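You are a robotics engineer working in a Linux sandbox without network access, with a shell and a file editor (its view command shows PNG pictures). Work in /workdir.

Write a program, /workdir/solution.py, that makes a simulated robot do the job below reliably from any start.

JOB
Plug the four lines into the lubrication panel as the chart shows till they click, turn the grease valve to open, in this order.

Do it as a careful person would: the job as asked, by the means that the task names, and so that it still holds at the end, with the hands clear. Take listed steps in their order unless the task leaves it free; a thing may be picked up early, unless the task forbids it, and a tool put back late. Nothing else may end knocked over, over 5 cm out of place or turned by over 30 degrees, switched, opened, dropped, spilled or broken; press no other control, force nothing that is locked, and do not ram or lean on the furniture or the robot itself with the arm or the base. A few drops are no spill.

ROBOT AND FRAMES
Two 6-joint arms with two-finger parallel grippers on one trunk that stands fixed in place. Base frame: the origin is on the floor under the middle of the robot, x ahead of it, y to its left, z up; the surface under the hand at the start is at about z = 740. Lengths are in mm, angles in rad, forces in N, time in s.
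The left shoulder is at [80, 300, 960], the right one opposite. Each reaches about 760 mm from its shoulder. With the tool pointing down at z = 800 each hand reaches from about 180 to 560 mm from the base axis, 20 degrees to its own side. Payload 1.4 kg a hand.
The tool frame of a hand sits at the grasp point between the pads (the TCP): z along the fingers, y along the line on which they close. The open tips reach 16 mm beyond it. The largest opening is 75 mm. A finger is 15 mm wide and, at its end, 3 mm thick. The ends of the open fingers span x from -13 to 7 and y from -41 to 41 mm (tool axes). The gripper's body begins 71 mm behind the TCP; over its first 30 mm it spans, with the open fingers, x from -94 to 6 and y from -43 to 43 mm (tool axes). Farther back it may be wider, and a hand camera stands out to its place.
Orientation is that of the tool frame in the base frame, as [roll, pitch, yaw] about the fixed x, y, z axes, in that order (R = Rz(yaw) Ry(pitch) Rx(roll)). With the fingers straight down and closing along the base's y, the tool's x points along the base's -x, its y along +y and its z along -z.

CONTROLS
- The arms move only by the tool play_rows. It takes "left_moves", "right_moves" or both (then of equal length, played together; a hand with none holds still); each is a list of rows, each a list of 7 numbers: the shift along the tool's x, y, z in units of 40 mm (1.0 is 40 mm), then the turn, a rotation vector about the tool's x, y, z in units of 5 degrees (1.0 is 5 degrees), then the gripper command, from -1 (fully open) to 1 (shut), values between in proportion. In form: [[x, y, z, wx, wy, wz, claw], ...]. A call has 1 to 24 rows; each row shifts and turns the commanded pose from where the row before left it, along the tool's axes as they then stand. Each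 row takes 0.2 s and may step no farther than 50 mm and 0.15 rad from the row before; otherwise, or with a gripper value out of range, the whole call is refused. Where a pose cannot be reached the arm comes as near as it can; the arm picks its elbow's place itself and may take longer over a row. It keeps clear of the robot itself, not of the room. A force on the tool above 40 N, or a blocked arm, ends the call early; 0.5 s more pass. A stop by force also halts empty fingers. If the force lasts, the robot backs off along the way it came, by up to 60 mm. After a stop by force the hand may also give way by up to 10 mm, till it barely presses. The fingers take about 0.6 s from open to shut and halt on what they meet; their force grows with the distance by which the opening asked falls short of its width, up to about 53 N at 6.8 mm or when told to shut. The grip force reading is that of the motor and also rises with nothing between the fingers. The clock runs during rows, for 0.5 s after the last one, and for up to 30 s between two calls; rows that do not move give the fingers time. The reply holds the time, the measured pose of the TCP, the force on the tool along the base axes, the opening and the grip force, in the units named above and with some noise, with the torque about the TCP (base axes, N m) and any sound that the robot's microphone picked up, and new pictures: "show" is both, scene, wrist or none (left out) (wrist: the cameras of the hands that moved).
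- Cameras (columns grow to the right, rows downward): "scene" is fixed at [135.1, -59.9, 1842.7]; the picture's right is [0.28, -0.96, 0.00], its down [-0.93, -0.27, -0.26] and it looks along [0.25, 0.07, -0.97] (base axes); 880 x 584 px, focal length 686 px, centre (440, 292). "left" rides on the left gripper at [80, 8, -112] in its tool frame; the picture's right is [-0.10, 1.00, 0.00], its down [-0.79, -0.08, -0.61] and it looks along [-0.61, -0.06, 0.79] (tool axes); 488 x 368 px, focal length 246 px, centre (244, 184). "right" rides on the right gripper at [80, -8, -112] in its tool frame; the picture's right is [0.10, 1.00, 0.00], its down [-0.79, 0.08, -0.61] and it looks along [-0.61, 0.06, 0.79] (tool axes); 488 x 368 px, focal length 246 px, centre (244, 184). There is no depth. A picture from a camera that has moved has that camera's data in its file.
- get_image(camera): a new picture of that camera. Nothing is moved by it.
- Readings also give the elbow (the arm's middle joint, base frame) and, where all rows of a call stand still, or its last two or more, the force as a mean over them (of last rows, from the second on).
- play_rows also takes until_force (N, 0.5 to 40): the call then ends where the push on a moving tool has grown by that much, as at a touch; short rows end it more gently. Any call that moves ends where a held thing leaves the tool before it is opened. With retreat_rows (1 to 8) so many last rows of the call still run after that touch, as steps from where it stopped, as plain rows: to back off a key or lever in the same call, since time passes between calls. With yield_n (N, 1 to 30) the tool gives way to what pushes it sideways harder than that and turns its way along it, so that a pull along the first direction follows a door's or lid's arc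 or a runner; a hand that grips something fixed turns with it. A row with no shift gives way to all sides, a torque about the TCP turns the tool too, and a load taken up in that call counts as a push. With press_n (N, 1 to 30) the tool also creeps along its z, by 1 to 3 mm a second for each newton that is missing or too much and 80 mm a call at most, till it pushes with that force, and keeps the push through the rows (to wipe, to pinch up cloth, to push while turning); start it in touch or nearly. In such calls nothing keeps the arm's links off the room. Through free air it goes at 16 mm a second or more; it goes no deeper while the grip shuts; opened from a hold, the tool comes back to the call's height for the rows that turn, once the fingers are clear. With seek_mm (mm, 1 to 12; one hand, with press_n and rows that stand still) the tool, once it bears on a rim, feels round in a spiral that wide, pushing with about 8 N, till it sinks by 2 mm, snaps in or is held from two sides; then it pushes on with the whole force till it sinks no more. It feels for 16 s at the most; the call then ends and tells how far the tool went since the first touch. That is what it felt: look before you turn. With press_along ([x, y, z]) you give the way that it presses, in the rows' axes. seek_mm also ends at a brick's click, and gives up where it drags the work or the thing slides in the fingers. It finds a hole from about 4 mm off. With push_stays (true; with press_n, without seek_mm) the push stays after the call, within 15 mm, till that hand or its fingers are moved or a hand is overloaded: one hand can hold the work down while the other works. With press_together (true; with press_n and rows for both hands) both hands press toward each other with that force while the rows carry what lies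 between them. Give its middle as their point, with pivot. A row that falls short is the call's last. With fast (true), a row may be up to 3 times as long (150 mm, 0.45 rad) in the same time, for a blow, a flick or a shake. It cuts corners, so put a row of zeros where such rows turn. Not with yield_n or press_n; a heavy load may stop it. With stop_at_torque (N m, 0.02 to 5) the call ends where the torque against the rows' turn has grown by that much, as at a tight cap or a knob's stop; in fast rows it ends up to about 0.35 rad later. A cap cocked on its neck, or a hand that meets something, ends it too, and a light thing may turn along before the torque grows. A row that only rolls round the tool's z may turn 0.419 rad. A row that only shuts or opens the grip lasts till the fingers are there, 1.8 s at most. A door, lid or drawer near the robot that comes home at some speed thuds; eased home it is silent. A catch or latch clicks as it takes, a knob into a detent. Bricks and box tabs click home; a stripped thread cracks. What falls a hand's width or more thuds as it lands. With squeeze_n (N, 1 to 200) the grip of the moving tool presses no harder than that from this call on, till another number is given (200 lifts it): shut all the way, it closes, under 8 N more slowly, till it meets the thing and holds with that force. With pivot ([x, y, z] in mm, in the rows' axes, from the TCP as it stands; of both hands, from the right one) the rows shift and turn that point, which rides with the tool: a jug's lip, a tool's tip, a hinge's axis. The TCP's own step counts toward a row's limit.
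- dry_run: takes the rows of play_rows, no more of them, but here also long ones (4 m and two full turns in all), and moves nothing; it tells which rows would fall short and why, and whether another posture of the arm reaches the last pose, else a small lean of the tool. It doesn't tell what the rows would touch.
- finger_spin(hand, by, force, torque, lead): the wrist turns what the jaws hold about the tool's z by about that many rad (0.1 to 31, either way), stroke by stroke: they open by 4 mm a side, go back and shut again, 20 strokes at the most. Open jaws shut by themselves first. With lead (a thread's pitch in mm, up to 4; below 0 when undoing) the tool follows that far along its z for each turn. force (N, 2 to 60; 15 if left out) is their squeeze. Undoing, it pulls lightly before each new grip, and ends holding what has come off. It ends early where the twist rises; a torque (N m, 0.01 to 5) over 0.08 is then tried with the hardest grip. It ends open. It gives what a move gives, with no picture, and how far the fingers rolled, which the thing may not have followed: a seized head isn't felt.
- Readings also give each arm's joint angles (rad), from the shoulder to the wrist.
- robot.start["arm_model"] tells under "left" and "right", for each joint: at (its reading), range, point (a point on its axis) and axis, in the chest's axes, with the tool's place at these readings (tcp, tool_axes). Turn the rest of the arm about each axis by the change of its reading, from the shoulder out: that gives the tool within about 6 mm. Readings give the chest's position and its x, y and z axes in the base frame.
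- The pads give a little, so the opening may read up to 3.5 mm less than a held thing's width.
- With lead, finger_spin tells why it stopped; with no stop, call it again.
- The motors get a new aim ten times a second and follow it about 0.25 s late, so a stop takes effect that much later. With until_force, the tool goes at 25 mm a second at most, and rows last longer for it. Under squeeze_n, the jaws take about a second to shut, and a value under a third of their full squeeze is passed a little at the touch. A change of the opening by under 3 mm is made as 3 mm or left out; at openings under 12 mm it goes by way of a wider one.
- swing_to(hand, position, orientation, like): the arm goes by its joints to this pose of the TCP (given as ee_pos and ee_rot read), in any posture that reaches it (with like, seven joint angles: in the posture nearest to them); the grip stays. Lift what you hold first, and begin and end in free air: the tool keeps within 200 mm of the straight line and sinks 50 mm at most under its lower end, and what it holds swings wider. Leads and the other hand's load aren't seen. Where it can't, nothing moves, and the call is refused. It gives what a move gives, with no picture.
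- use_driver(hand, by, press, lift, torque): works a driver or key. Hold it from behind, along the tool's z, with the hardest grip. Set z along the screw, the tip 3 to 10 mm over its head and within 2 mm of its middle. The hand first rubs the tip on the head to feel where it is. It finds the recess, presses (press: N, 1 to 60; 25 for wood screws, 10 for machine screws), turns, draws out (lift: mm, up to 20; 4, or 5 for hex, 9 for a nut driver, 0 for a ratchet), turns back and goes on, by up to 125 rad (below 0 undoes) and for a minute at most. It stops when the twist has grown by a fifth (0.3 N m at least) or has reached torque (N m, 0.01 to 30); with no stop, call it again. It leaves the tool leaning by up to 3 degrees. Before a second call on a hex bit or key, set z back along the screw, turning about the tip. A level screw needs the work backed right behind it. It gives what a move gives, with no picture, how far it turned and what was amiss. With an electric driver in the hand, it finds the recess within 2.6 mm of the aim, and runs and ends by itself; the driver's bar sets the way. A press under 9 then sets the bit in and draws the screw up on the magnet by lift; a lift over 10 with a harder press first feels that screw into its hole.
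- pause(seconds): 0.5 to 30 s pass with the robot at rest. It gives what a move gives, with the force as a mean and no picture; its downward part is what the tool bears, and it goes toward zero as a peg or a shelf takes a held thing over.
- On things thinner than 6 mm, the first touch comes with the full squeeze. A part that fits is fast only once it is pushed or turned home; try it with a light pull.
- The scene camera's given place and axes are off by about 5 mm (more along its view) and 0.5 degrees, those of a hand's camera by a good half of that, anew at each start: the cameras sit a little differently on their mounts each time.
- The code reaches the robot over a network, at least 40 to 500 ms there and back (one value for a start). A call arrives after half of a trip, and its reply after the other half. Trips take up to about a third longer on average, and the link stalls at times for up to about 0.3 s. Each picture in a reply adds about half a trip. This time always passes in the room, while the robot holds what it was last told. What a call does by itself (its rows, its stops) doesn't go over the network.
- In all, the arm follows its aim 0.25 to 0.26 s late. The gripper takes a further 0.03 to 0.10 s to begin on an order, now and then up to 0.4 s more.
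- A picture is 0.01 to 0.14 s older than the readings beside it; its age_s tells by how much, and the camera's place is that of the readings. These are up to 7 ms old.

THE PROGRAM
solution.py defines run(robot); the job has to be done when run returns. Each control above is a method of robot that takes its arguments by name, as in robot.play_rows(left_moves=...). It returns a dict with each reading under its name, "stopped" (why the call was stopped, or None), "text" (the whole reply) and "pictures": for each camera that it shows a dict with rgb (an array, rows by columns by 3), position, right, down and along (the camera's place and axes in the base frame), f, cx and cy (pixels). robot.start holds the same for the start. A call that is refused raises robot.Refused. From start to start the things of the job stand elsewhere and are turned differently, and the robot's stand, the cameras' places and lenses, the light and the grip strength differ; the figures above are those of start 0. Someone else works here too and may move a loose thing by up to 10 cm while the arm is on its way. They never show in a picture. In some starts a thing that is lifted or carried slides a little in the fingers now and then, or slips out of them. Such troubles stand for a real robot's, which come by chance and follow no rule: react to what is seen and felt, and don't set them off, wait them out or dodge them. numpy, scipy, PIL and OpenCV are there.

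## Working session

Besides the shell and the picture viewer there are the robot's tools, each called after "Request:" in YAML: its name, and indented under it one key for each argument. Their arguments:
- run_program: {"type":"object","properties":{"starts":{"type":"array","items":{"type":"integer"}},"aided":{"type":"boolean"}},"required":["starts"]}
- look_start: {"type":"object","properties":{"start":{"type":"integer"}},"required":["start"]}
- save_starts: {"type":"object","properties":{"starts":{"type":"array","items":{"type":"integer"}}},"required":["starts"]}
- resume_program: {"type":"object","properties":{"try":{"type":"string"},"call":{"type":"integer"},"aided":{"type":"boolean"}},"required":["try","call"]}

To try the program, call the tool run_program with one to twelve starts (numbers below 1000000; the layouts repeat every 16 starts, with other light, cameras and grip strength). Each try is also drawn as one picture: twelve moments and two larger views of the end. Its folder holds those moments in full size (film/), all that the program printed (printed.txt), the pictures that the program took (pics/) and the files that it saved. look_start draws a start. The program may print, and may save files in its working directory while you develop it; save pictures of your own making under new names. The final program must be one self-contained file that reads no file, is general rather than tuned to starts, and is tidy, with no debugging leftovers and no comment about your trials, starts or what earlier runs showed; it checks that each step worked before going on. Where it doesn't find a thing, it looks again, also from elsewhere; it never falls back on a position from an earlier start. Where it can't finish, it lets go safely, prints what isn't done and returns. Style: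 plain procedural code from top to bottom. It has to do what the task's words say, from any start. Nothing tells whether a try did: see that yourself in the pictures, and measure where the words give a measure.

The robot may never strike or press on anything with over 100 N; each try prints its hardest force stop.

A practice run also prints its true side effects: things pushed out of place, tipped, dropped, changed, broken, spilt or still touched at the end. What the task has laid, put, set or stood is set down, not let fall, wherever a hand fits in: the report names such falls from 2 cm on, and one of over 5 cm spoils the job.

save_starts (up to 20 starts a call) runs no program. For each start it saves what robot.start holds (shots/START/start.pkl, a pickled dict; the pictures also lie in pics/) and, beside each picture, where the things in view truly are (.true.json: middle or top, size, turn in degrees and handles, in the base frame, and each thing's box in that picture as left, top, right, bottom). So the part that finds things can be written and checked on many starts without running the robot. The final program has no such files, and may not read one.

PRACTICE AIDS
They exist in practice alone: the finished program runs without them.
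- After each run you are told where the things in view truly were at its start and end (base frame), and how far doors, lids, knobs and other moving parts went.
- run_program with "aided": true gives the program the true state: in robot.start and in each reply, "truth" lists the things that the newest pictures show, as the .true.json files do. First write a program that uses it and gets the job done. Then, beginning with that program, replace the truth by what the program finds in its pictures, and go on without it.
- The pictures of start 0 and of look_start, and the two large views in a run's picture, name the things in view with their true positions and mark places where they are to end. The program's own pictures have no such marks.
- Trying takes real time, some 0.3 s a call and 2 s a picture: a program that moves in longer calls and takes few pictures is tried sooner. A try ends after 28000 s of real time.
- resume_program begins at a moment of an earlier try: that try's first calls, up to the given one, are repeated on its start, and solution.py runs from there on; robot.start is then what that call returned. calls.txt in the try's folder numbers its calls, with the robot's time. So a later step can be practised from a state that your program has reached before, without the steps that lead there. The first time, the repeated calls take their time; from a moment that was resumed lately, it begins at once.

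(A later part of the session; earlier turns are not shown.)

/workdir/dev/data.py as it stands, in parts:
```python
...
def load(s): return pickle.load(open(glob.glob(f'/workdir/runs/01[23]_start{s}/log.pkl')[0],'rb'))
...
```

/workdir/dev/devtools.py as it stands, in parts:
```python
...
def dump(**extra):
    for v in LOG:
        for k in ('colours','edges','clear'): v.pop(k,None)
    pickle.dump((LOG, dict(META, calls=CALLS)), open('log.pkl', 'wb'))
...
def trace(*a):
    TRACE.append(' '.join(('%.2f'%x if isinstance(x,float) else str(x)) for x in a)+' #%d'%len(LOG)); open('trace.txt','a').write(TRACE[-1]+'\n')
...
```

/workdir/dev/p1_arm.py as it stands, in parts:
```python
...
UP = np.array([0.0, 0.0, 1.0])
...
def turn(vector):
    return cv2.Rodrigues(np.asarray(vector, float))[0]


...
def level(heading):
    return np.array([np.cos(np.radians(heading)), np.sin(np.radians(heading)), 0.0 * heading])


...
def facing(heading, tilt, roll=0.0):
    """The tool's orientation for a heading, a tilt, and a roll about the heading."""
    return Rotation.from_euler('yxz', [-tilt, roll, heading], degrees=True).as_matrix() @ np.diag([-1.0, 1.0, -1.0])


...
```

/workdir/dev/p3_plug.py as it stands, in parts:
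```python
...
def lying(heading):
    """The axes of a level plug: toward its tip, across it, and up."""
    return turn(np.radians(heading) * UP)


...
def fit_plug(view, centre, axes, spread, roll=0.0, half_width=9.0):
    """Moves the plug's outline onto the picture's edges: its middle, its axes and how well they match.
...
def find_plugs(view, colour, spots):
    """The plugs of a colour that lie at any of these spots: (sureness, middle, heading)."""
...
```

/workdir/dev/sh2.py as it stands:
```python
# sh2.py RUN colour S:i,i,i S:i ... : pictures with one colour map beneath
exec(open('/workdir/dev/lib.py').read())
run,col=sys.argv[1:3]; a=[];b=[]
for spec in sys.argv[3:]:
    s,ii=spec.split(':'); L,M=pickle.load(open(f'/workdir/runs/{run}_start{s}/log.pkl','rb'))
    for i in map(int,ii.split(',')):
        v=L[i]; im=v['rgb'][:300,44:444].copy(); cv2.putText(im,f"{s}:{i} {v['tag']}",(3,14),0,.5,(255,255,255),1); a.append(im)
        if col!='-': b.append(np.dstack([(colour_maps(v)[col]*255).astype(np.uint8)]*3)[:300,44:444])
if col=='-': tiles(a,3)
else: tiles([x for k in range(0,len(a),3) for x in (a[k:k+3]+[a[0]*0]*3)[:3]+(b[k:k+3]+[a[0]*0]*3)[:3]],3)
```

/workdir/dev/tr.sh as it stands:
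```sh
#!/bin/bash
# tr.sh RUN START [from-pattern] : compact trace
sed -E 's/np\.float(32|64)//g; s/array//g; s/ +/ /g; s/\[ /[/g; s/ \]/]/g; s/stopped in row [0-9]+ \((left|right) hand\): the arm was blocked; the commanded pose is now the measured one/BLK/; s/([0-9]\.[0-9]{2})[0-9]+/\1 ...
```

Request:
run_program:
  starts: [1,2,3,5,102,104,106,107,108,109,111,112]
  aided: true

```text
start 1: the program ran to its end; ended at 829 s after 538 calls; force stops 2, the hardest at 40 N; side effects: none; picture: runs/021_start1/film.png
truly, at the start (base frame, mm): red grease line middle [495.0, 10.0, 744.0]; red line plug middle [501.0, 263.0, 747.0], turned 176.0 degrees; red line plug middle [540.0, -237.0, 747.0], turned 17.0 degrees; yellow grease line middle [467.0, 149.0, 744.0]; yellow line plug middle [455.0, 403.0, 747.0], turned 94.0 degrees; yellow line plug middle [481.0, -105.0, 747.0], turned 94.0 degrees; blue grease line middle [398.0, 180.0, 744.0]; blue line plug middle [392.0, 433.0, 747.0], turned 90.0 degrees; blue line plug middle [404.0, -74.0, 747.0], turned 90.0 degrees; green grease line middle [315.0, 180.0, 744.0]; green line plug middle [316.0, -74.0, 747.0], turned 91.0 degrees; grease valve middle [590.0, 67.0, 826.0], turned to 0.0 degrees (shut 0.0, open 90.0); safety goggles middle [550.0, -580.0, 672.0], turned -60.0 degrees
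truly, at the end (base frame, mm): red grease line middle [379.0, 218.0, 768.0]; red line plug middle [510.0, 177.0, 790.0], turned 90.0 degrees; red line plug middle [510.0, 260.0, 790.0], turned 90.0 degrees; yellow grease line middle [388.0, 212.0, 773.0]; yellow line plug middle [510.0, 87.0, 790.0], turned 44.0 degrees; yellow line plug middle [510.0, 335.0, 790.0], turned 108.0 degrees; blue grease line middle [389.0, 10.0, 771.0]; blue line plug middle [510.0, -115.0, 790.0], turned -77.0 degrees; blue line plug middle [510.0, 133.0, 790.0], turned -92.0 degrees; green grease line middle [379.0, 3.0, 765.0]; green line plug middle [510.0, -40.0, 790.0], turned 79.0 degrees; green line plug middle [510.0, 43.0, 790.0], turned -97.0 degrees; grease valve middle [633.0, 110.0, 826.0], turned to 90.0 degrees (shut 0.0, open 90.0); safety goggles middle [550.0, -580.0, 672.0], turned -60.0 degrees
truly, parts that move: grease valve turns from 0 (shut) to 90 (open) degrees: 0 at the start, 0 to 90 on the way, 90 at the end
All four lines are plugged in and the valve is open.

start 2: the simulator could not run this start; take another

start 3: the simulator could not run this start; take another

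start 5: the simulator could not run this start; take another

start 102: the program ran to its end; ended at 1136 s after 691 calls; force stops 2, the hardest at 40 N; side effects: none; picture: runs/021_start102/film.png
truly, at the start (base frame, mm): red grease line middle [440.0, 32.0, 744.0]; red line plug middle [434.0, 286.0, 747.0], turned 95.0 degrees; red line plug middle [442.0, -222.0, 747.0], turned 83.0 degrees; yellow grease line middle [412.0, -113.0, 770.0]; yellow line plug middle [540.0, 51.0, 808.0], turned 106.0 degrees; yellow line plug middle [425.0, -349.0, 747.0], turned 12.0 degrees; blue grease line middle [360.0, -40.0, 744.0]; blue line plug middle [348.0, 213.0, 747.0], turned 91.0 degrees; blue line plug middle [372.0, -294.0, 747.0], turned 92.0 degrees; green grease line middle [288.0, -14.0, 744.0]; green line plug middle [287.0, 240.0, 747.0], turned 92.0 degrees; green line plug middle [290.0, -268.0, 747.0], turned 91.0 degrees; grease valve middle [540.0, -83.0, 826.0], turned to 0.0 degrees (shut 0.0, open 90.0); grease line chart middle [718.0, -62.0, 873.0], turned -89.0 degrees
truly, at the end (base frame, mm): red grease line middle [330.0, 62.0, 767.0]; red line plug middle [460.0, 27.0, 790.0], turned -60.0 degrees; red line plug middle [460.0, 110.0, 790.0], turned 90.0 degrees; yellow grease line middle [342.0, 66.0, 774.0]; yellow line plug middle [460.0, -63.0, 790.0], turned 89.0 degrees; yellow line plug middle [460.0, 185.0, 790.0], turned 91.0 degrees; blue grease line middle [338.0, -142.0, 771.0]; blue line plug middle [460.0, -265.0, 790.0], turned -34.0 degrees; blue line plug middle [460.0, -17.0, 790.0], turned 120.0 degrees; green grease line middle [330.0, -145.0, 766.0]; green line plug middle [460.0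, -190.0, 790.0], turned -109.0 degrees; green line plug middle [460.0, -107.0, 790.0], turned 118.0 degrees; grease valve middle [583.0, -40.0, 826.0], turned to 90.0 degrees (shut 0.0, open 90.0); safety goggles middle [500.0, -730.0, 672.0], turned -60.0 degrees
truly, parts that move: grease valve turns from 0 (shut) to 90 (open) degrees: 0 at the start, 0 to 90 on the way, 90 at the end
All four lines are plugged in and the valve is open.

start 104: the program ran to its end; ended at 1071 s after 606 calls; force stops 1, the hardest at 40 N; side effects: none; picture: runs/021_start104/film.png
truly, at the start (base frame, mm): red grease line middle [373.0, -60.0, 744.0]; red line plug middle [336.0, 191.0, 747.0], turned 92.0 degrees; red line plug middle [404.0, -312.0, 747.0], turned 90.0 degrees; yellow grease line middle [389.0, -45.0, 745.0]; yellow line plug middle [388.0, 207.0, 747.0], turned 117.0 degrees; yellow line plug middle [360.0, -297.0, 747.0], turned 177.0 degrees; blue grease line middle [337.0, 72.0, 746.0]; blue line plug middle [364.0, 323.0, 747.0], turned -94.0 degrees; blue line plug middle [357.0, -176.0, 747.0], turned 173.0 degrees; green grease line middle [295.0, -25.0, 744.0]; green line plug middle [303.0, 228.0, 747.0], turned 89.0 degrees; green line plug middle [288.0, -279.0, 747.0], turned 91.0 degrees; grease valve middle [540.0, -33.0, 826.0], turned to 0.0 degrees (shut 0.0, open 90.0); grease line chart middle [708.0, -181.0, 873.0], turned -95.0 degrees
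truly, at the end (base frame, mm): red grease line middle [330.0, 111.0, 766.0]; red line plug middle [460.0, 77.0, 790.0], turned 44.0 degrees; red line plug middle [460.0, 160.0, 790.0], turned 144.0 degrees; yellow grease line middle [338.0, 113.0, 771.0]; yellow line plug middle [460.0, -13.0, 790.0], turned 5.0 degrees; yellow line plug middle [460.0, 235.0, 790.0], turned 131.0 degrees; blue grease line middle [338.0, -93.0, 771.0]; blue line plug middle [460.0, -215.0, 790.0], turned 51.0 degrees; blue line plug middle [460.0, 32.0, 790.0], turned 102.0 degrees; green grease line middle [329.0, -100.0, 765.0]; green line plug middle [460.0, -140.0, 790.0], turned 90.0 degrees; green line plug middle [460.0, -57.0, 790.0], turned -122.0 degrees; grease valve middle [583.0, 10.0, 826.0], turned to 90.0 degrees (shut 0.0, open 90.0); safety goggles middle [500.0, -680.0, 672.0], turned -60.0 degrees; grease line chart middle [708.0, -181.0, 873.0], turned -95.0 degrees
truly, parts that move: grease valve turns from 0 (shut) to 90 (open) degrees: 0 at the start, 0 to 90 on the way, 90 at the end
All four lines are plugged in and the valve is open.

start 106: the simulator could not run this start; take another

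start 107: the program ran to its end; ended at 675 s after 460 calls; force stops 1, the hardest at 40 N; side effects: none; picture: runs/021_start107/film.png
truly, at the start (base frame, mm): red grease line middle [455.0, -59.0, 745.0]; red line plug middle [435.0, 193.0, 747.0], turned -84.0 degrees; red line plug middle [451.0, -313.0, 747.0], turned 63.0 degrees; yellow grease line middle [403.0, 112.0, 744.0]; yellow line plug middle [425.0, 365.0, 747.0], turned 92.0 degrees; yellow line plug middle [381.0, -141.0, 747.0], turned 85.0 degrees; blue grease line middle [445.0, 75.0, 744.0]; blue line plug middle [484.0, 322.0, 747.0], turned 130.0 degrees; blue line plug middle [426.0, -171.0, 747.0], turned 149.0 degrees; green grease line middle [327.0, -1.0, 744.0]; green line plug middle [330.0, 253.0, 747.0], turned 91.0 degrees; green line plug middle [324.0, -255.0, 747.0], turned 90.0 degrees; grease valve middle [590.0, -33.0, 826.0], turned to 0.0 degrees (shut 0.0, open 90.0)
truly, at the end (base frame, mm): red grease line middle [379.0, 118.0, 766.0]; red line plug middle [510.0, 77.0, 790.0], turned 80.0 degrees; red line plug middle [510.0, 160.0, 790.0], turned 107.0 degrees; yellow grease line middle [388.0, 113.0, 772.0]; yellow line plug middle [510.0, -12.0, 790.0], turned 13.0 degrees; yellow line plug middle [510.0, 235.0, 790.0], turned 100.0 degrees; blue grease line middle [388.0, -92.0, 770.0]; blue line plug middle [510.0, 32.0, 790.0], turned -109.0 degrees; green grease line middle [380.0, -91.0, 765.0]; green line plug middle [510.0, -140.0, 790.0], turned 36.0 degrees; green line plug middle [510.0, -57.0, 790.0], turned 130.0 degrees; grease valve middle [633.0, 10.0, 826.0], turned to 89.9 degrees (shut 0.0, open 90.0); safety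 goggles middle [550.0, -680.0, 672.0], turned -60.0 degrees
truly, parts that move: grease valve turns from 0 (shut) to 90 (open) degrees: 0 at the start, 0 to 89.9 on the way, 89.9 at the end
All four lines are plugged in and the valve is open.

start 108: the program ran to its end; ended at 908 s after 525 calls; force stops 2, the hardest at 40 N; side effects: none; picture: runs/021_start108/film.png
truly, at the start (base frame, mm): red grease line middle [486.0, -82.0, 745.0]; red line plug middle [505.0, 168.0, 747.0], turned 145.0 degrees; red line plug middle [447.0, -332.0, 747.0], turned 13.0 degrees; yellow grease line middle [424.0, 86.0, 745.0]; yellow line plug middle [436.0, 338.0, 747.0], turned 108.0 degrees; yellow line plug middle [365.0, -155.0, 747.0], turned -117.0 degrees; blue grease line middle [464.0, -76.0, 744.0]; blue line plug middle [440.0, 177.0, 747.0], turned 96.0 degrees; blue line plug middle [491.0, -328.0, 747.0], turned 64.0 degrees; green grease line middle [379.0, 45.0, 744.0]; green line plug middle [316.0, 290.0, 747.0], turned 122.0 degrees; green line plug middle [439.0, -200.0, 747.0], turned 35.0 degrees; grease valve middle [590.0, -33.0, 826.0], turned to 0.0 degrees (shut 0.0, open 90.0)
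truly, at the end (base frame, mm): red grease line middle [380.0, 114.0, 766.0]; red line plug middle [510.0, 77.0, 790.0], turned 52.0 degrees; red line plug middle [510.0, 160.0, 790.0], turned 90.0 degrees; yellow grease line middle [388.0, 112.0, 772.0]; yellow line plug middle [510.0, -13.0, 790.0], turned -4.0 degrees; yellow line plug middle [510.0, 235.0, 790.0], turned 76.0 degrees; blue grease line middle [389.0, -93.0, 771.0]; blue line plug middle [510.0, -215.0, 790.0], turned 61.0 degrees; blue line plug middle [510.0, 32.0, 790.0], turned -107.0 degrees; green grease line middle [380.0, -92.0, 765.0]; green line plug middle [510.0, -140.0, 790.0], turned 60.0 degrees; green line plug middle [510.0, -57.0, 790.0], turned 179.0 degrees; grease valve middle [633.0, 10.0, 826.0], turned to 90.0 degrees (shut 0.0, open 90.0); safety goggles middle [550.0, -680.0, 672.0], turned -60.0 degrees
truly, parts that move: grease valve turns from 0 (shut) to 90 (open) degrees: 0 at the start, 0 to 90 on the way, 90 at the end
All four lines are plugged in and the valve is open.

start 109: the program ran to its end; ended at 777 s after 485 calls; force stops 3, the hardest at 40 N; side effects: none; picture: runs/021_start109/film.png
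truly, at the start (base frame, mm): red grease line middle [486.0, -37.0, 744.0]; red line plug middle [502.0, 216.0, 747.0], turned 88.0 degrees; red line plug middle [470.0, -291.0, 747.0], turned 78.0 degrees; yellow grease line middle [379.0, -127.0, 745.0]; yellow line plug middle [380.0, 127.0, 747.0], turned 116.0 degrees; yellow line plug middle [376.0, -380.0, 747.0], turned 92.0 degrees; blue grease line middle [406.0, 15.0, 744.0]; blue line plug middle [387.0, 268.0, 747.0], turned 94.0 degrees; blue line plug middle [425.0, -238.0, 747.0], turned 90.0 degrees; green grease line middle [377.0, -140.0, 744.0]; green line plug middle [328.0, 107.0, 747.0], turned 56.0 degrees; green line plug middle [431.0, -385.0, 747.0], turned 55.0 degrees; grease valve middle [590.0, -83.0, 826.0], turned to 0.0 degrees (shut 0.0, open 90.0); grease line chart middle [813.0, -226.0, 873.0], turned -77.0 degrees
truly, at the end (base frame, mm): red grease line middle [379.0, 68.0, 766.0]; red line plug middle [510.0, 27.0, 790.0], turned 45.0 degrees; red line plug middle [510.0, 110.0, 790.0], turned 90.0 degrees; yellow grease line middle [388.0, 62.0, 772.0]; yellow line plug middle [510.0, -63.0, 790.0], turned -86.0 degrees; yellow line plug middle [510.0, 185.0, 790.0], turned -174.0 degrees; blue grease line middle [388.0, -142.0, 771.0]; blue line plug middle [510.0, -265.0, 790.0], turned 26.0 degrees; blue line plug middle [510.0, -18.0, 790.0], turned 140.0 degrees; green grease line middle [379.0, -144.0, 765.0]; green line plug middle [510.0, -190.0, 790.0], turned 38.0 degrees; green line plug middle [510.0, -107.0, 790.0], turned 119.0 degrees; grease valve middle [633.0, -40.0, 826.0], turned to 90.0 degrees (shut 0.0, open 90.0); safety goggles middle [550.0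, -730.0, 672.0], turned -60.0 degrees
truly, parts that move: grease valve turns from 0 (shut) to 90 (open) degrees: 0 at the start, 0 to 90 on the way, 90 at the end
All four lines are plugged in and the valve is open.

start 111: the program ran to its end; ended at 1087 s after 715 calls; force stops 1, the hardest at 40 N; side effects: none; picture: runs/021_start111/film.png
truly, at the start (base frame, mm): red grease line middle [478.0, 121.0, 747.0]; red line plug middle [513.0, 368.0, 747.0], turned -178.0 degrees; red line plug middle [369.0, -102.0, 747.0], turned -42.0 degrees; yellow grease line middle [484.0, -30.0, 744.0]; yellow line plug middle [495.0, 221.0, 747.0], turned 85.0 degrees; yellow line plug middle [512.0, -281.0, 747.0], turned 103.0 degrees; blue grease line middle [445.0, 185.0, 745.0]; blue line plug middle [467.0, 438.0, 747.0], turned 118.0 degrees; blue line plug middle [424.0, -67.0, 747.0], turned 118.0 degrees; green grease line middle [435.0, 65.0, 744.0]; green line plug middle [436.0, 316.0, 747.0], turned 52.0 degrees; green line plug middle [443.0, -186.0, 747.0], turned 52.0 degrees; grease valve middle [590.0, 17.0, 826.0], turned to 0.0 degrees (shut 0.0, open 90.0); safety goggles middle [550.0, -630.0, 672.0], turned -60.0 degrees
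truly, at the end (base frame, mm): red grease line middle [383.0, 148.0, 769.0]; red line plug middle [510.0, 128.0, 790.0], turned 90.0 degrees; red line plug middle [510.0, 210.0, 790.0], turned 90.0 degrees; yellow grease line middle [391.0, 166.0, 765.0]; yellow line plug middle [510.0, 38.0, 790.0], turned 59.0 degrees; yellow line plug middle [510.0, 285.0, 790.0], turned 141.0 degrees; blue grease line middle [389.0, -41.0, 770.0]; blue line plug middle [510.0, -165.0, 790.0], turned 27.0 degrees; blue line plug middle [510.0, 82.0, 790.0], turned -92.0 degrees; green grease line middle [380.0, -43.0, 765.0]; green line plug middle [510.0, -90.0, 790.0], turned -81.0 degrees; green line plug middle [510.0, -7.0, 790.0], turned 116.0 degrees; grease valve middle [633.0, 60.0, 826.0], turned to 90.0 degrees (shut 0.0, open 90.0); safety goggles middle [550.0, -630.0, 672.0], turned -60.0 degrees
truly, parts that move: grease valve turns from 0 (shut) to 90 (open) degrees: 0 at the start, 0 to 90 on the way, 90 at the end
All four lines are plugged in and the valve is open.

start 112: the simulator could not run this start; take another
```

```bash
cd /workdir; cat > dev/sum.py <<'E'
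# compact summary of traces: one token per event
import sys,glob,re,pickle,numpy as np
np.set_printoptions(suppress=True,precision=0)
num=lambda l:[float(x) for x in re.findall(r'-?\d+\.?\d*',l.split('#')[0].replace('np.float64',''))]
for d in sorted(glob.glob('/workdir/runs/%s_start%s'%(sys.argv[1],sys.argv[2] if len(sys.argv)>2 else '*'))):
    out=[]
    try: lines=open(d+'/trace.txt').read().split('\n')
    except FileNotFoundError: continue
    for l in lines:
        w=l.split()
        if not w: continue
        n=w[-1]
        if w[0]=='==': out.append({'panel':'P'+''.join(l.split('[')[2].split(']')[0].split(', ')) if w[1]=='panel' else '','clear':'| c'+w[2][0],'plug':'| '+w[2][0]+w[3]}[w[1]]+n)
        elif w[0]=='shift': out.append('S')
        elif w[0]=='hose' and not 2.5<num(l)[-1]<9: out.append('hose0'+n)
        elif w[0]=='runs' and w[1]=='0': out.append('runs0'+n)
        elif w[0]=='width': out.append('G' if 11.3<num(l)[0]<15.8 else 'G%s%s'%(w[1],n))
        elif w[0]=='close' and num(l)[-1]>.12: out.append('crowd'+n)
        elif w[0]=='touch' and num(l)[0]>10: out.append('high'+n)
        elif w[0]=='hoist': out.append(('DROP' if 'left the tool' in l else 'hoist')+w[1]+n)
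        elif w[0]=='entry': out.append('e%.0f'%num(l)[0])
        elif w[0]=='push': out.append('!' if 'True' in l else 'p%.0f'%num(l)[1])
        elif w[0]=='unseen' and '{}' not in l: out.append(l)
        elif w[0]=='valve': out.append('v'+w[1])
    print(d.split('start')[1],' '.join(out))
    L,M=pickle.load(open(d+'/log.pkl','rb'))
    print('    stops:',[(c['n'],L[c['n']-1]['tag'][:5],'force' if 'force' in c['stopped'] else 'left' if 'left the' in c['stopped'] else c['stopped'][25:60]) for c in M['calls'] if c['stopped'] and 'blocked' not in c['stopped']])
E
python3 dev/sum.py 021
```

```text
1 P77#14 | cy#14 | r2#17 S G e10 ! | r1#28 G e12 ! | cb#35 S | g5#42 S G e8 ! | g6#53 G e9 ! | b3#60 G e8 ! | b7#67 G G G e10 ! | y4#81 S G e9 ! | y0#92 G e11 ! v-4 v90
    stops: [(53, 'mouth', 'force'), (71, 'look_', 'left'), (74, 'pick', 'left'), (92, 'mouth', 'force')]
102 P77#14 | cy#14 S runs0#21 S S runs0#30 | r2#30 G e9 ! | r1#37 S G e7 p-9 e5 p-4 e7 p-6 e6 p-6 e6 p7 p-12 e10 p11 p11 G e3 e3 p-10 e10 p13 p13 ! | cb#71 | g5#74 G e9 ! | g6#81 S G G e1 e2 e9 ! | b3#101 G e8 ! | b7#108 G e8 ! | y4#115 G e9 ! | y0#122 G e12 ! v-5 v91
    stops: [(54, 'mouth', 'force'), (56, 'mouth', 'force'), (90, 'pick', 'left')]
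104 P77#14 | cy#14 S | r2#21 crowd#25 S G e1 e1 e11 ! | r1#40 S G e10 ! | cb#51 S | g5#58 G e10 ! | g6#65 S G e9 ! | b3#76 G e8 ! | b7#83 S G e7 ! | y4#94 G e10 ! | y0#101 G G e11 ! v-2 v85 v88
    stops: [(83, 'mouth', 'force'), (106, 'pick', 'left')]
106 P77#14 | cy#14 S hose0#18 S | r2#26 G e10 ! | r1#33 G e13 ! | cb#40 S | g5#47 G e9 ! | g6#54Traceback (most recent call last):
  File "/workdir/dev/sum.py", line 26, in <module>
    L,M=pickle.load(open(d+'/log.pkl','rb'))
                    ~~~~^^^^^^^^^^^^^^^^^^^
FileNotFoundError: [Errno 2] No such file or directory: '/workdir/runs/021_start106/log.pkl'
```

```bash
cd /workdir && sed -i "s|    L,M=pickle.load(open(d+'/log.pkl','rb'))|    if not glob.glob(d+'/log.pkl'): continue\n&|" dev/sum.py; python3 dev/sum.py 021 | tail -n +8; dev/tr.sh 021 102 | sed -n '/plug red 1/,/clear blue/p' | cut -c1-330
```

```text
107 P77#14 | cy#14 | r2#17 G e2 e11 ! | r1#26 G e10 ! | cb#33 S | g5#40 G e10 ! | g6#47 S G e9 ! | b3#58 G e8 ! | b7#65 G e9 ! | y4#72 G e11 ! | y0#79 G e11 ! v-1 v88
    stops: [(26, 'mouth', 'force')]
108 P77#14 | cy#14 | r2#17 S S G e11 ! | r1#32 G e5 p-8 e6 p-10 e11 p14 p14 p18 p18 p19 G e13 ! | cb#52 | g5#55 G e9 ! | g6#62 G e10 ! | b3#69 G e8 ! | b7#76 G e8 ! | y4#83 G e10 ! | y0#90 G e12 ! v-6 v87
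    stops: [(62, 'mouth', 'force'), (76, 'mouth', 'force')]
109 P77#14 | cy#14 S | r2#21 S G e6 ! | r1#32 G17.30#36 G e11 ! | cb#40 S | g5#47 G e8 ! | g6#54 G e9 ! | b3#61 G e8 ! | b7#68 G e8 ! | y4#75 G e9 ! | y0#82 G e6 ! v-5 v88
    stops: [(36, 'look_', 'force'), (54, 'mouth', 'force'), (75, 'mouth', 'force')]
111 P77#14 | cy#14 S | r2#21 S hose0#25 S hose0#29 S hose0#34 S hose0#38 S hose0#42 S hose0#47 S hose0#51 S hose0#55 S hose0#60 | cb#60 S | g5#67 G e10 ! | g6#74 crowd#78 S G e10 ! | b3#89 G e8 ! | b7#96 G e8 ! | y4#103 G e7 ! | y0#110 G e0 e0 e11 ! | r2#127 S S runs0#135 G e10 ! | r1#142 G e9 ! | g5#149 | g6#149 | b3#149 | b7#149 | y4#149 | y0#149 v-5 v89
    stops: [(74, 'mouth', 'force')]
112 P77#14 | cy#14 | r2#17 G e11 ! | r1#24 G e8 p-8 e7 p-10 e6 p-8 e6 p-11 e5 p-11 e10 p13 p13 p19 p19 p20
2 P77#14 | cy#14 S | r2#21 S G e11 ! | r1#32 S G e10 ! | cb#43 | g5#46 S G
3 P77#14 | cy#14 S S | r2#26 G e9 ! | r1#33 G e10 ! | cb#40 S
5 P77#14 | cy#14 | r2#17 S hose0#21 S G e7 ! | r1#32 G e8 ! | cb#39 | g5#42 G e5 ! | g6#49
== plug red 1 211.50 #37; 
seen red 2.11 [-166.88 352.72] 39.88; rest [-130. 350. 70.]; shift red [-242.5 275.] 66.00 0 (5, 12) 108.47; runs 2; hose (5, 12) 2.92 4.80 #41; 
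seen red 1.98 [-124.34 350.52] 54.73; close 1.85 [5.09 2.88] -0.38 0 crowd 0.00; touch 1.36; width 14.40; held [14.67 0.72 -10.04] 0.26 #46; 
line [13.62 0.02 -9.92] 0.26 1 14.40; ray [4.59 -2.08 -2.59]; entry [7.1 -2.37 -1.4]; push 23 [-8.98 4.16 -6.54] False #48; 
line [13.28 -0.08 -9.59] 0.24 1 14.40; ray [5.28 1.44 -1.76]; entry [4.75 1.62 -2.41]; push 23 [-3.96 4.89 -4.12] False #50; 
line [12.73 0.32 -9.38] 0.24 1 14.40; ray [5.96 0.53 -1.88]; entry [6.92 -0.1 -1.5]; push 23 [-6.01 4.08 -4.4] False #52; 
line [12.38 0.17 -9.18] 0.25 1 14.40; ray [5.72 -0.82 -2.55]; entry [5.74 -0.93 -2.2]; push 23 [-5.59 3.86 -4.94] False #54; 
line [12.33 0.29 -8.93] 0.24 1 14.40; ray [4.88 0.15 -3.98]; entry [6.04 0.17 -3.56]; push 23 [6.65 0.09 -4.93] False; push 29 [-11.78 6.49 -8.62] False #56; 
line [11.82 -0.11 -8.69] 0.26 1 14.40; ray [5.31 0.51 -1.73]; entry [9.84 -0.32 -0.32]; push 23 [11.05 -0.27 -0.31] False; push 29 [11.31 0.41 0.53] False #58; 
seen red 2.04 [-31.13 167.77] -16.71; close 2.02 [4. -2.67] 0.04 0 crowd 0.00; touch -0.51; width 13.70; held [13.81 0.08 -10.54] 0.36 #64; 
line [14.45 0.56 -11.1] 0.32 1 13.30; ray [2.63 0.88 -4.44]; entry [2.85 0.64 -4.25] #66; 
line [14.69 0.18 -11.24] 0.31 1 12.90; ray [2.7 -0.9 -3.91]; entry [3.12 -0.06 -4.61]; push 23 [-10.14 5.35 -6.88] False #68; 
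line [14.74 0.55 -11.53] 0.30 1 12.60; ray [4.8 -0.18 -1.34]; entry [9.59 -0.18 -1.08]; push 23 [12.53 -0.07 -1.02] False; push 29 [13.1 0.47 -0.97] False; push 25 [18.73 0.7 -0.97] True #71; 
== clear blue #71; 
```

```bash
cd /workdir && cat > dev/t31.py <<'E'
# t31.py RUN S a b : truth of the nearest plug for views a..b
exec(open('/workdir/dev/lib.py').read())
A0=facing(0,25).T
L,M=pickle.load(open('/workdir/runs/%s_start%s/log.pkl'%tuple(sys.argv[1:3]),'rb'))
piv=[np.array(t['centre']) for v in L for t in v['truth'] or [] if 'valve' in t['name']][0]
for i in range(int(sys.argv[3]),int(sys.argv[4])+1):
    v=L[i]
    if 'tool' not in v or v['tag']=='survey': continue
    p,Q=v['tool']; c=p+Q@A0@[13,0,-11.5]
    T=[t for t in v['truth'] or [] if 'plug' in t['name']]
    if not T: continue
    t=min(T,key=lambda t:np.linalg.norm(t['centre']-c))
    print(i,v['tag'][:7],t['name'][0],(np.array(t['centre'])-[piv[0]-70,piv[1]+43,790]).round(),'t',t['tilt']-90,'yaw',t['yaw'],'hand',(p-M['origin']).round(),'pitch %.0f'%(np.degrees(np.arccos(-Q[2,2]))-25),'w',v['width'])
E
python3 dev/t31.py 021 102 44 70; echo; python3 dev/t31.py 021 108 32 52; python3 dev/sh2.py 021 - 108:34,35,36,42,43,44
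```

```text
44 look_cl r [-124.  347.  -42.] t -8 yaw 54.0 hand [-132.  337.   16.] pitch -0 w 28.1
45 pick r [-129.  348.  -17.] t -10 yaw 53.0 hand [-131.  344.   -7.] pitch -0 w 14.4
46 line_up r [-58. 147.   2.] t -9 yaw 0.0 hand [-64. 148.  11.] pitch 0 w 14.4
47 mouth r [-35. 150.   2.] t -9 yaw 1.0 hand [-41. 151.  10.] pitch 0 w 14.4
48 line_up r [-60. 149.   0.] t -10 yaw 0.0 hand [-67. 150.   9.] pitch 0 w 14.4
49 mouth r [-33. 151.   0.] t -9 yaw 1.0 hand [-40. 151.   8.] pitch 0 w 14.4
50 line_up r [-60. 149.   0.] t -10 yaw 0.0 hand [-67. 150.   9.] pitch -0 w 14.4
51 mouth r [-33. 150.   4.] t -9 yaw 0.0 hand [-40. 150.  13.] pitch 0 w 14.4
52 line_up r [-60. 149.  -1.] t -10 yaw -1.0 hand [-66. 149.   8.] pitch -0 w 14.4
53 mouth r [-33. 151.   1.] t -9 yaw 0.0 hand [-39. 151.  10.] pitch 0 w 14.4
54 line_up r [-59. 150.  -1.] t -10 yaw -1.0 hand [-65. 151.   9.] pitch 0 w 14.4
55 mouth r [-35. 149.  -1.] t -10 yaw -3.0 hand [-41. 150.   8.] pitch -0 w 14.4
56 line_up r [-59. 148.   1.] t -10 yaw 0.0 hand [-66. 149.  10.] pitch 0 w 14.4
57 mouth r [-34. 151.   5.] t -10 yaw 0.0 hand [-40. 151.  14.] pitch -0 w 14.4
58 regrip r [-28. 164. -42.] t 0 yaw 73.0 hand [-22. 151.  12.] pitch 0 w 0.0
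62 look_cl r [-28. 164. -42.] t 0 yaw 73.0 hand [-42. 172.  17.] pitch 1 w 28.1
63 pick r [-32. 165. -20.] t -1 yaw 71.0 hand [-44. 168. -10.] pitch -0 w 13.7
64 line_up r [-51. 150.   2.] t -1 yaw 87.0 hand [-63. 150.  12.] pitch 0 w 13.3
65 mouth r [-31. 150.   0.] t -2 yaw 84.0 hand [-43. 150.  11.] pitch -0 w 13.3
66 line_up r [-54. 151.  -1.] t -3 yaw 83.0 hand [-66. 151.  10.] pitch 0 w 12.9
67 mouth r [-30. 149.  -1.] t -4 yaw 83.0 hand [-42. 149.  10.] pitch 0 w 12.9
68 line_up r [-55. 148.   0.] t -4 yaw 82.0 hand [-67. 148.  11.] pitch 0 w 12.6
69 mouth r [-29. 149.   4.] t -4 yaw 83.0 hand [-41. 149.  15.] pitch 0 w 12.6
70 regrip r [-17. 150.  -1.] t 2 yaw 93.0 hand [-29. 150.  11.] pitch -0 w 12.6

35 look_cl r [-158.  375.  -42.] t -8 yaw 44.0 hand [-166.  367.   15.] pitch 0 w 27.9
36 pick r [-160.  377.  -20.] t -8 yaw 44.0 hand [-164.  373.  -10.] pitch -0 w 14.4
37 line_up r [-57. 149.   3.] t -7 yaw 6.0 hand [-65. 149.  11.] pitch 0 w 14.4
38 mouth r [-34. 150.   2.] t -7 yaw 5.0 hand [-42. 150.  10.] pitch 0 w 14.4
39 line_up r [-60. 149.   1.] t -8 yaw 2.0 hand [-67. 150.   9.] pitch -0 w 14.4
40 mouth r [-34. 151.   1.] t -7 yaw 3.0 hand [-42. 151.   9.] pitch 0 w 14.4
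41 line_up r [-58. 150.   1.] t -8 yaw 3.0 hand [-66. 150.   9.] pitch -0 w 14.4
42 mouth r [-32. 150.   5.] t -7 yaw 4.0 hand [-40. 150.  13.] pitch 0 w 14.4
43 regrip r [-19. 150.  -1.] t 4 yaw -167.0 hand [-24. 151.   9.] pitch -0 w 14.6
44 regrip r [-17. 150.  -1.] t 2 yaw -168.0 hand [-20. 150.  11.] pitch 0 w 14.4
48 look_cl r [-134.  340.  -43.] t -1 yaw 61.0 hand [-143.  330.   14.] pitch 0 w 27.9
49 pick r [-139.  341.  -23.] t -1 yaw 53.0 hand [-144.  333.  -12.] pitch 0 w 14.4
50 line_up r [-54. 147.   2.] t -1 yaw 30.0 hand [-65. 147.  11.] pitch 0 w 14.4
51 mouth r [-30. 150.   2.] t -1 yaw 9.0 hand [-42. 150.  11.] pitch 0 w 14.4
```

View /workdir/v/a.png

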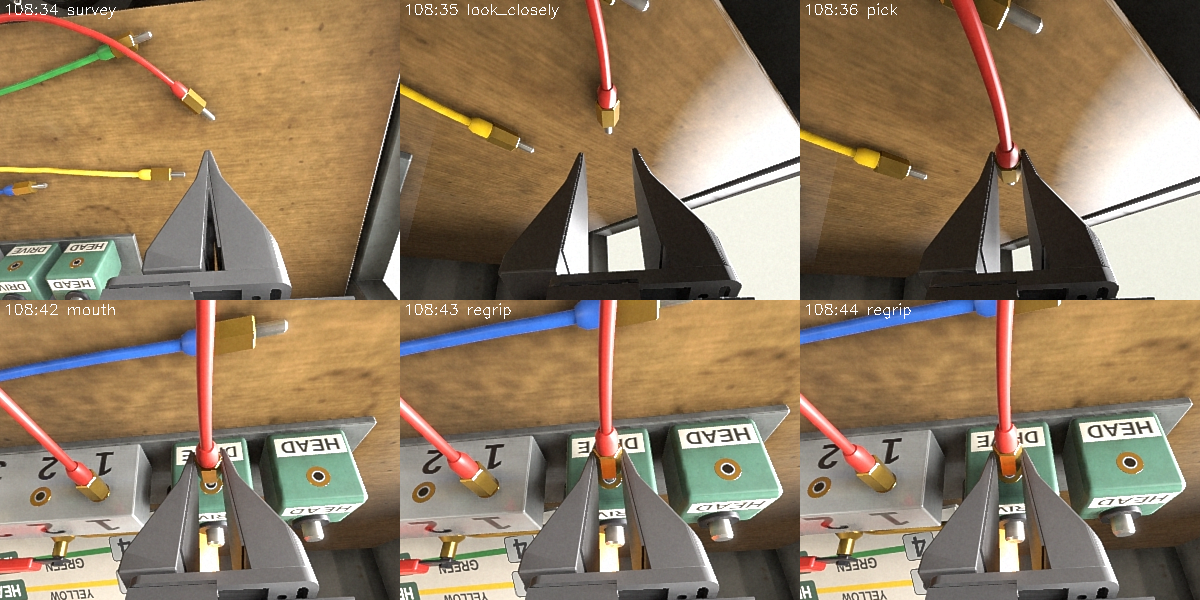

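```bash
cd /workdir && cat > dev/t32.py <<'E'
# hover-view pitch fit against truth
exec(open('/workdir/dev/lib.py').read())
import os
S=[]
if not os.path.exists('/workdir/dev/hover.pkl'):
  for d in sorted(sum([glob.glob('/workdir/runs/%s_start*/log.pkl'%r) for r in ('017','018','021')],[])):
    L,M=pickle.load(open(d,'rb'))
    piv=[np.array(t['centre']) for v in L for t in v['truth'] or [] if 'valve' in t['name']][0]
    for i,v in enumerate(L):
        if v['tag']!='look_closely': continue
        p,Q=v['tool']; c=p+Q@facing(0,25).T@[14,0,-10]-45*UP
        T=[t for t in v['truth'] or [] if 'plug' in t['name']]
        if not T: continue
        t=min(T,key=lambda t:np.linalg.norm(t['centre']-c))
        if np.linalg.norm(t['centre']-c)>25: continue
        S.append(dict(v=v,t=t,c=c,table=M['table'],name=d.split('/')[3]+':%d'%i,off=M['origin']-piv+[70,-43,36]))
  pickle.dump(S,open('/workdir/dev/hover.pkl','wb'))
S=pickle.load(open('/workdir/dev/hover.pkl','rb')); print(len(S))
for s in S:
    v=s['v']; col=s['t']['name'].split()[0]
    grid=np.mgrid[-30:31:2.0,-30:31:2.0,0:1].reshape(3,-1).T
    seen=find_plugs(v,col,np.r_[s['c'][:2],s['table']+7]+grid)
    if not seen: s['m']=None; continue
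    _,c,h=max(seen,key=lambda p:p[0]); ms=[]
    for pitch in (0,3,6,9,12,15):
        A=lying(h)@turn([0,np.radians(pitch),0])
        c2,A2,m=fit_plug(v,c+10*np.sin(np.radians(pitch))*UP-0.4*pitch*level(h),A,(3,1,.01,.01,3)); ms.append(m)
    s['m']=np.array(ms); s['true']=90-s['t']['tilt']
R=[s for s in S if s['m'] is not None]
for s in R:
    if abs(s['true'])>2 or s['m'].argmax()>1: print(s['name'],s['t']['name'][0],s['true'],s['m'],3*s['m'].argmax())
print(np.bincount([s['m'].argmax() for s in R if abs(s['true'])<=2]))
E
time python3 dev/t32.py
```

```text
219
017_start1:26 r 9 [0.31 0.34 0.41 0.41 0.37 0.35] 9
017_start1:40 r 6 [0.37 0.43 0.44 0.39 0.37 0.39] 6
017_start1:61 g -4 [0.42 0.41 0.42 0.45 0.42 0.41] 9
017_start1:62 g -4 [0.44 0.44 0.46 0.48 0.46 0.44] 9
017_start4:38 r 7 [0.31 0.35 0.38 0.36 0.34 0.35] 6
017_start4:61 r 5 [0.34 0.38 0.37 0.32 0.32 0.32] 3
017_start4:125 y 0 [0.36 0.36 0.37 0.35 0.33 0.35] 6
017_start6:40 r 6 [0.39 0.45 0.46 0.43 0.42 0.43] 6
018_start1:27 r 11 [0.24 0.27 0.3  0.35 0.31 0.29] 9
018_start2:51 r 3 [0.36 0.37 0.36 0.33 0.32 0.32] 3
018_start2:83 g 3 [0.51 0.53 0.5  0.47 0.48 0.48] 3
018_start3:63 b -4 [0.5  0.48 0.45 0.46 0.48 0.47] 0
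021_start102:44 r 8 [0.31 0.37 0.41 0.36 0.35 0.33] 6
021_start102:93 g 3 [0.45 0.46 0.42 0.41 0.41 0.41] 3
021_start108:35 r 8 [0.34 0.38 0.43 0.41 0.38 0.36] 6
[189   8   1]
real	1m38.187s
user	1m39.524s
sys	0m3.552s
```

```bash
cd /workdir && dev/tr.sh 021 111 | sed -n '/plug red 2 /,/==/p' | cut -c1-200 | head -12; python3 dev/t31.py 021 1 68 78;  python3 dev/t31.py 021 102 87 94; python3 dev/t31.py 021 104 103 110; python3 dev/t31.py 021 109 34 37; python3 dev/sh2.py 021 - 111:22,24,28 1:70,73 109:35
```

```text
== plug red 2 88.70 #21; 
seen red 2.13 [-8.49 310.18] 91.86; rest [-85. 420. 85.]; shift red [-14. 275.] 96.00 0 (5, 0) 35.73; runs 2; hose (5, 0) 4.39 0.00 #25; 
seen red 2.15 [-153.09 -160.88] -131.06 #28; 
seen red 2.09 [-5.94 309.85] 92.98; rest [-130. 360. 85.]; shift red [-14. 255.] 84.00 0 (5, -12) 55.52; runs 2; hose (5, -12) 1.90 0.00 #29; 
seen red 2.18 [-154.25 -162.68] -130.78 #33; 
seen red 2.11 [-5.4 309.63] 91.30; rest [-85. 420. 85.]; shift red [-14. 227.5] 84.00 0 (15, -12) 82.64; runs 1; hose (15, -12) 2.06 0.00 #34; 
seen red 2.06 [-5.84 310.88] 92.90; rest [-85. 420. 85.]; shift red [-14. 205.] 84.00 0 (15, -12) 106.23; runs 2; hose (5, -12) 1.71 0.00 #38; 
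seen red 2.15 [-153.82 -161.32] -131.35 #41; 
seen red 2.13 [-5.12 309.96] 91.62; rest [-85. 420. 85.]; shift red [-14. 177.5] 84.00 0 (15, -12) 132.79; runs 2; hose (5, -12) 2.32 0.00 #42; 
seen red 2.20 [-153.99 -162.34] -131.33 #46; 
seen red 2.10 [-5.26 309.01] 91.76; rest [-145. 330. 85.]; shift red [-14. 275.] 96.00 0 (5, 0) 35.24; runs 2; hose (5, 0) 4.75 0.50 #47; 
seen red 2.06 [-5.89 310.5] 92.76; rest [-85. 420. 85.]; shift red [-14. 252.5] 90.00 0 (5, -12) 58.64; runs 2; hose (5, -12) 0.82 0.20 #51; 
70 look_cl b [-164. -316.  -43.] t 0 yaw -126.0 hand [-171. -306.    9.] pitch -0 w 28.0
71 pick b [-173. -325.  -43.] t 0 yaw -137.0 hand [-174. -312.   -9.] pitch 0 w 0.0
72 look_cl b [-175. -326.  -43.] t 0 yaw -139.0 hand [-173. -305.   14.] pitch -0 w 28.0
73 pick b [-177. -327.  -22.] t 0 yaw -150.0 hand [-181. -320.   -5.] pitch 0 w 14.6
77 look_cl b [-129. -306.  -43.] t 0 yaw -124.0 hand [-138. -296.   16.] pitch -0 w 28.0
78 pick b [-134. -309.  -22.] t 0 yaw -142.0 hand [-141. -301.   -6.] pitch 0 w 14.4
88 look_cl g [-105. -343.  -43.] t 0 yaw 37.0 hand [-111. -337.   15.] pitch 1 w 28.1
89 pick g [-105. -345.  -21.] t 0 yaw 107.0 hand [-113. -337.   -8.] pitch 0 w 14.4
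93 look_cl g [ -65. -172.  -43.] t -3 yaw -167.0 hand [ -81. -178.   15.] pitch 0 w 28.1
94 pick g [ -69. -173.  -22.] t -3 yaw -169.0 hand [ -81. -177.  -10.] pitch -1 w 14.4
104 look_cl y [-129.  385.  -43.] t 0 yaw -168.0 hand [-130.  369.   15.] pitch -0 w 27.9
105 pick y [-131.  385.  -23.] t 0 yaw -2.0 hand [-135.  375.  -10.] pitch -0 w 14.6
109 look_cl y [-110.  378.  -43.] t 0 yaw -178.0 hand [-119.  368.   13.] pitch -0 w 27.9
110 pick y [-114.  378.  -21.] t 0 yaw 164.0 hand [-119.  368.   -9.] pitch 0 w 14.6
35 look_cl r [-127.  384.  -43.] t 1 yaw 131.0 hand [-140.  376.   14.] pitch 0 w 28.2
36 look_cl r [-127.  385.  -42.] t 0 yaw 132.0 hand [-140.  375.   14.] pitch -0 w 28.2
37 pick r [-131.  386.  -20.] t 0 yaw 133.0 hand [-140.  380.  -10.] pitch -0 w 12.8
```

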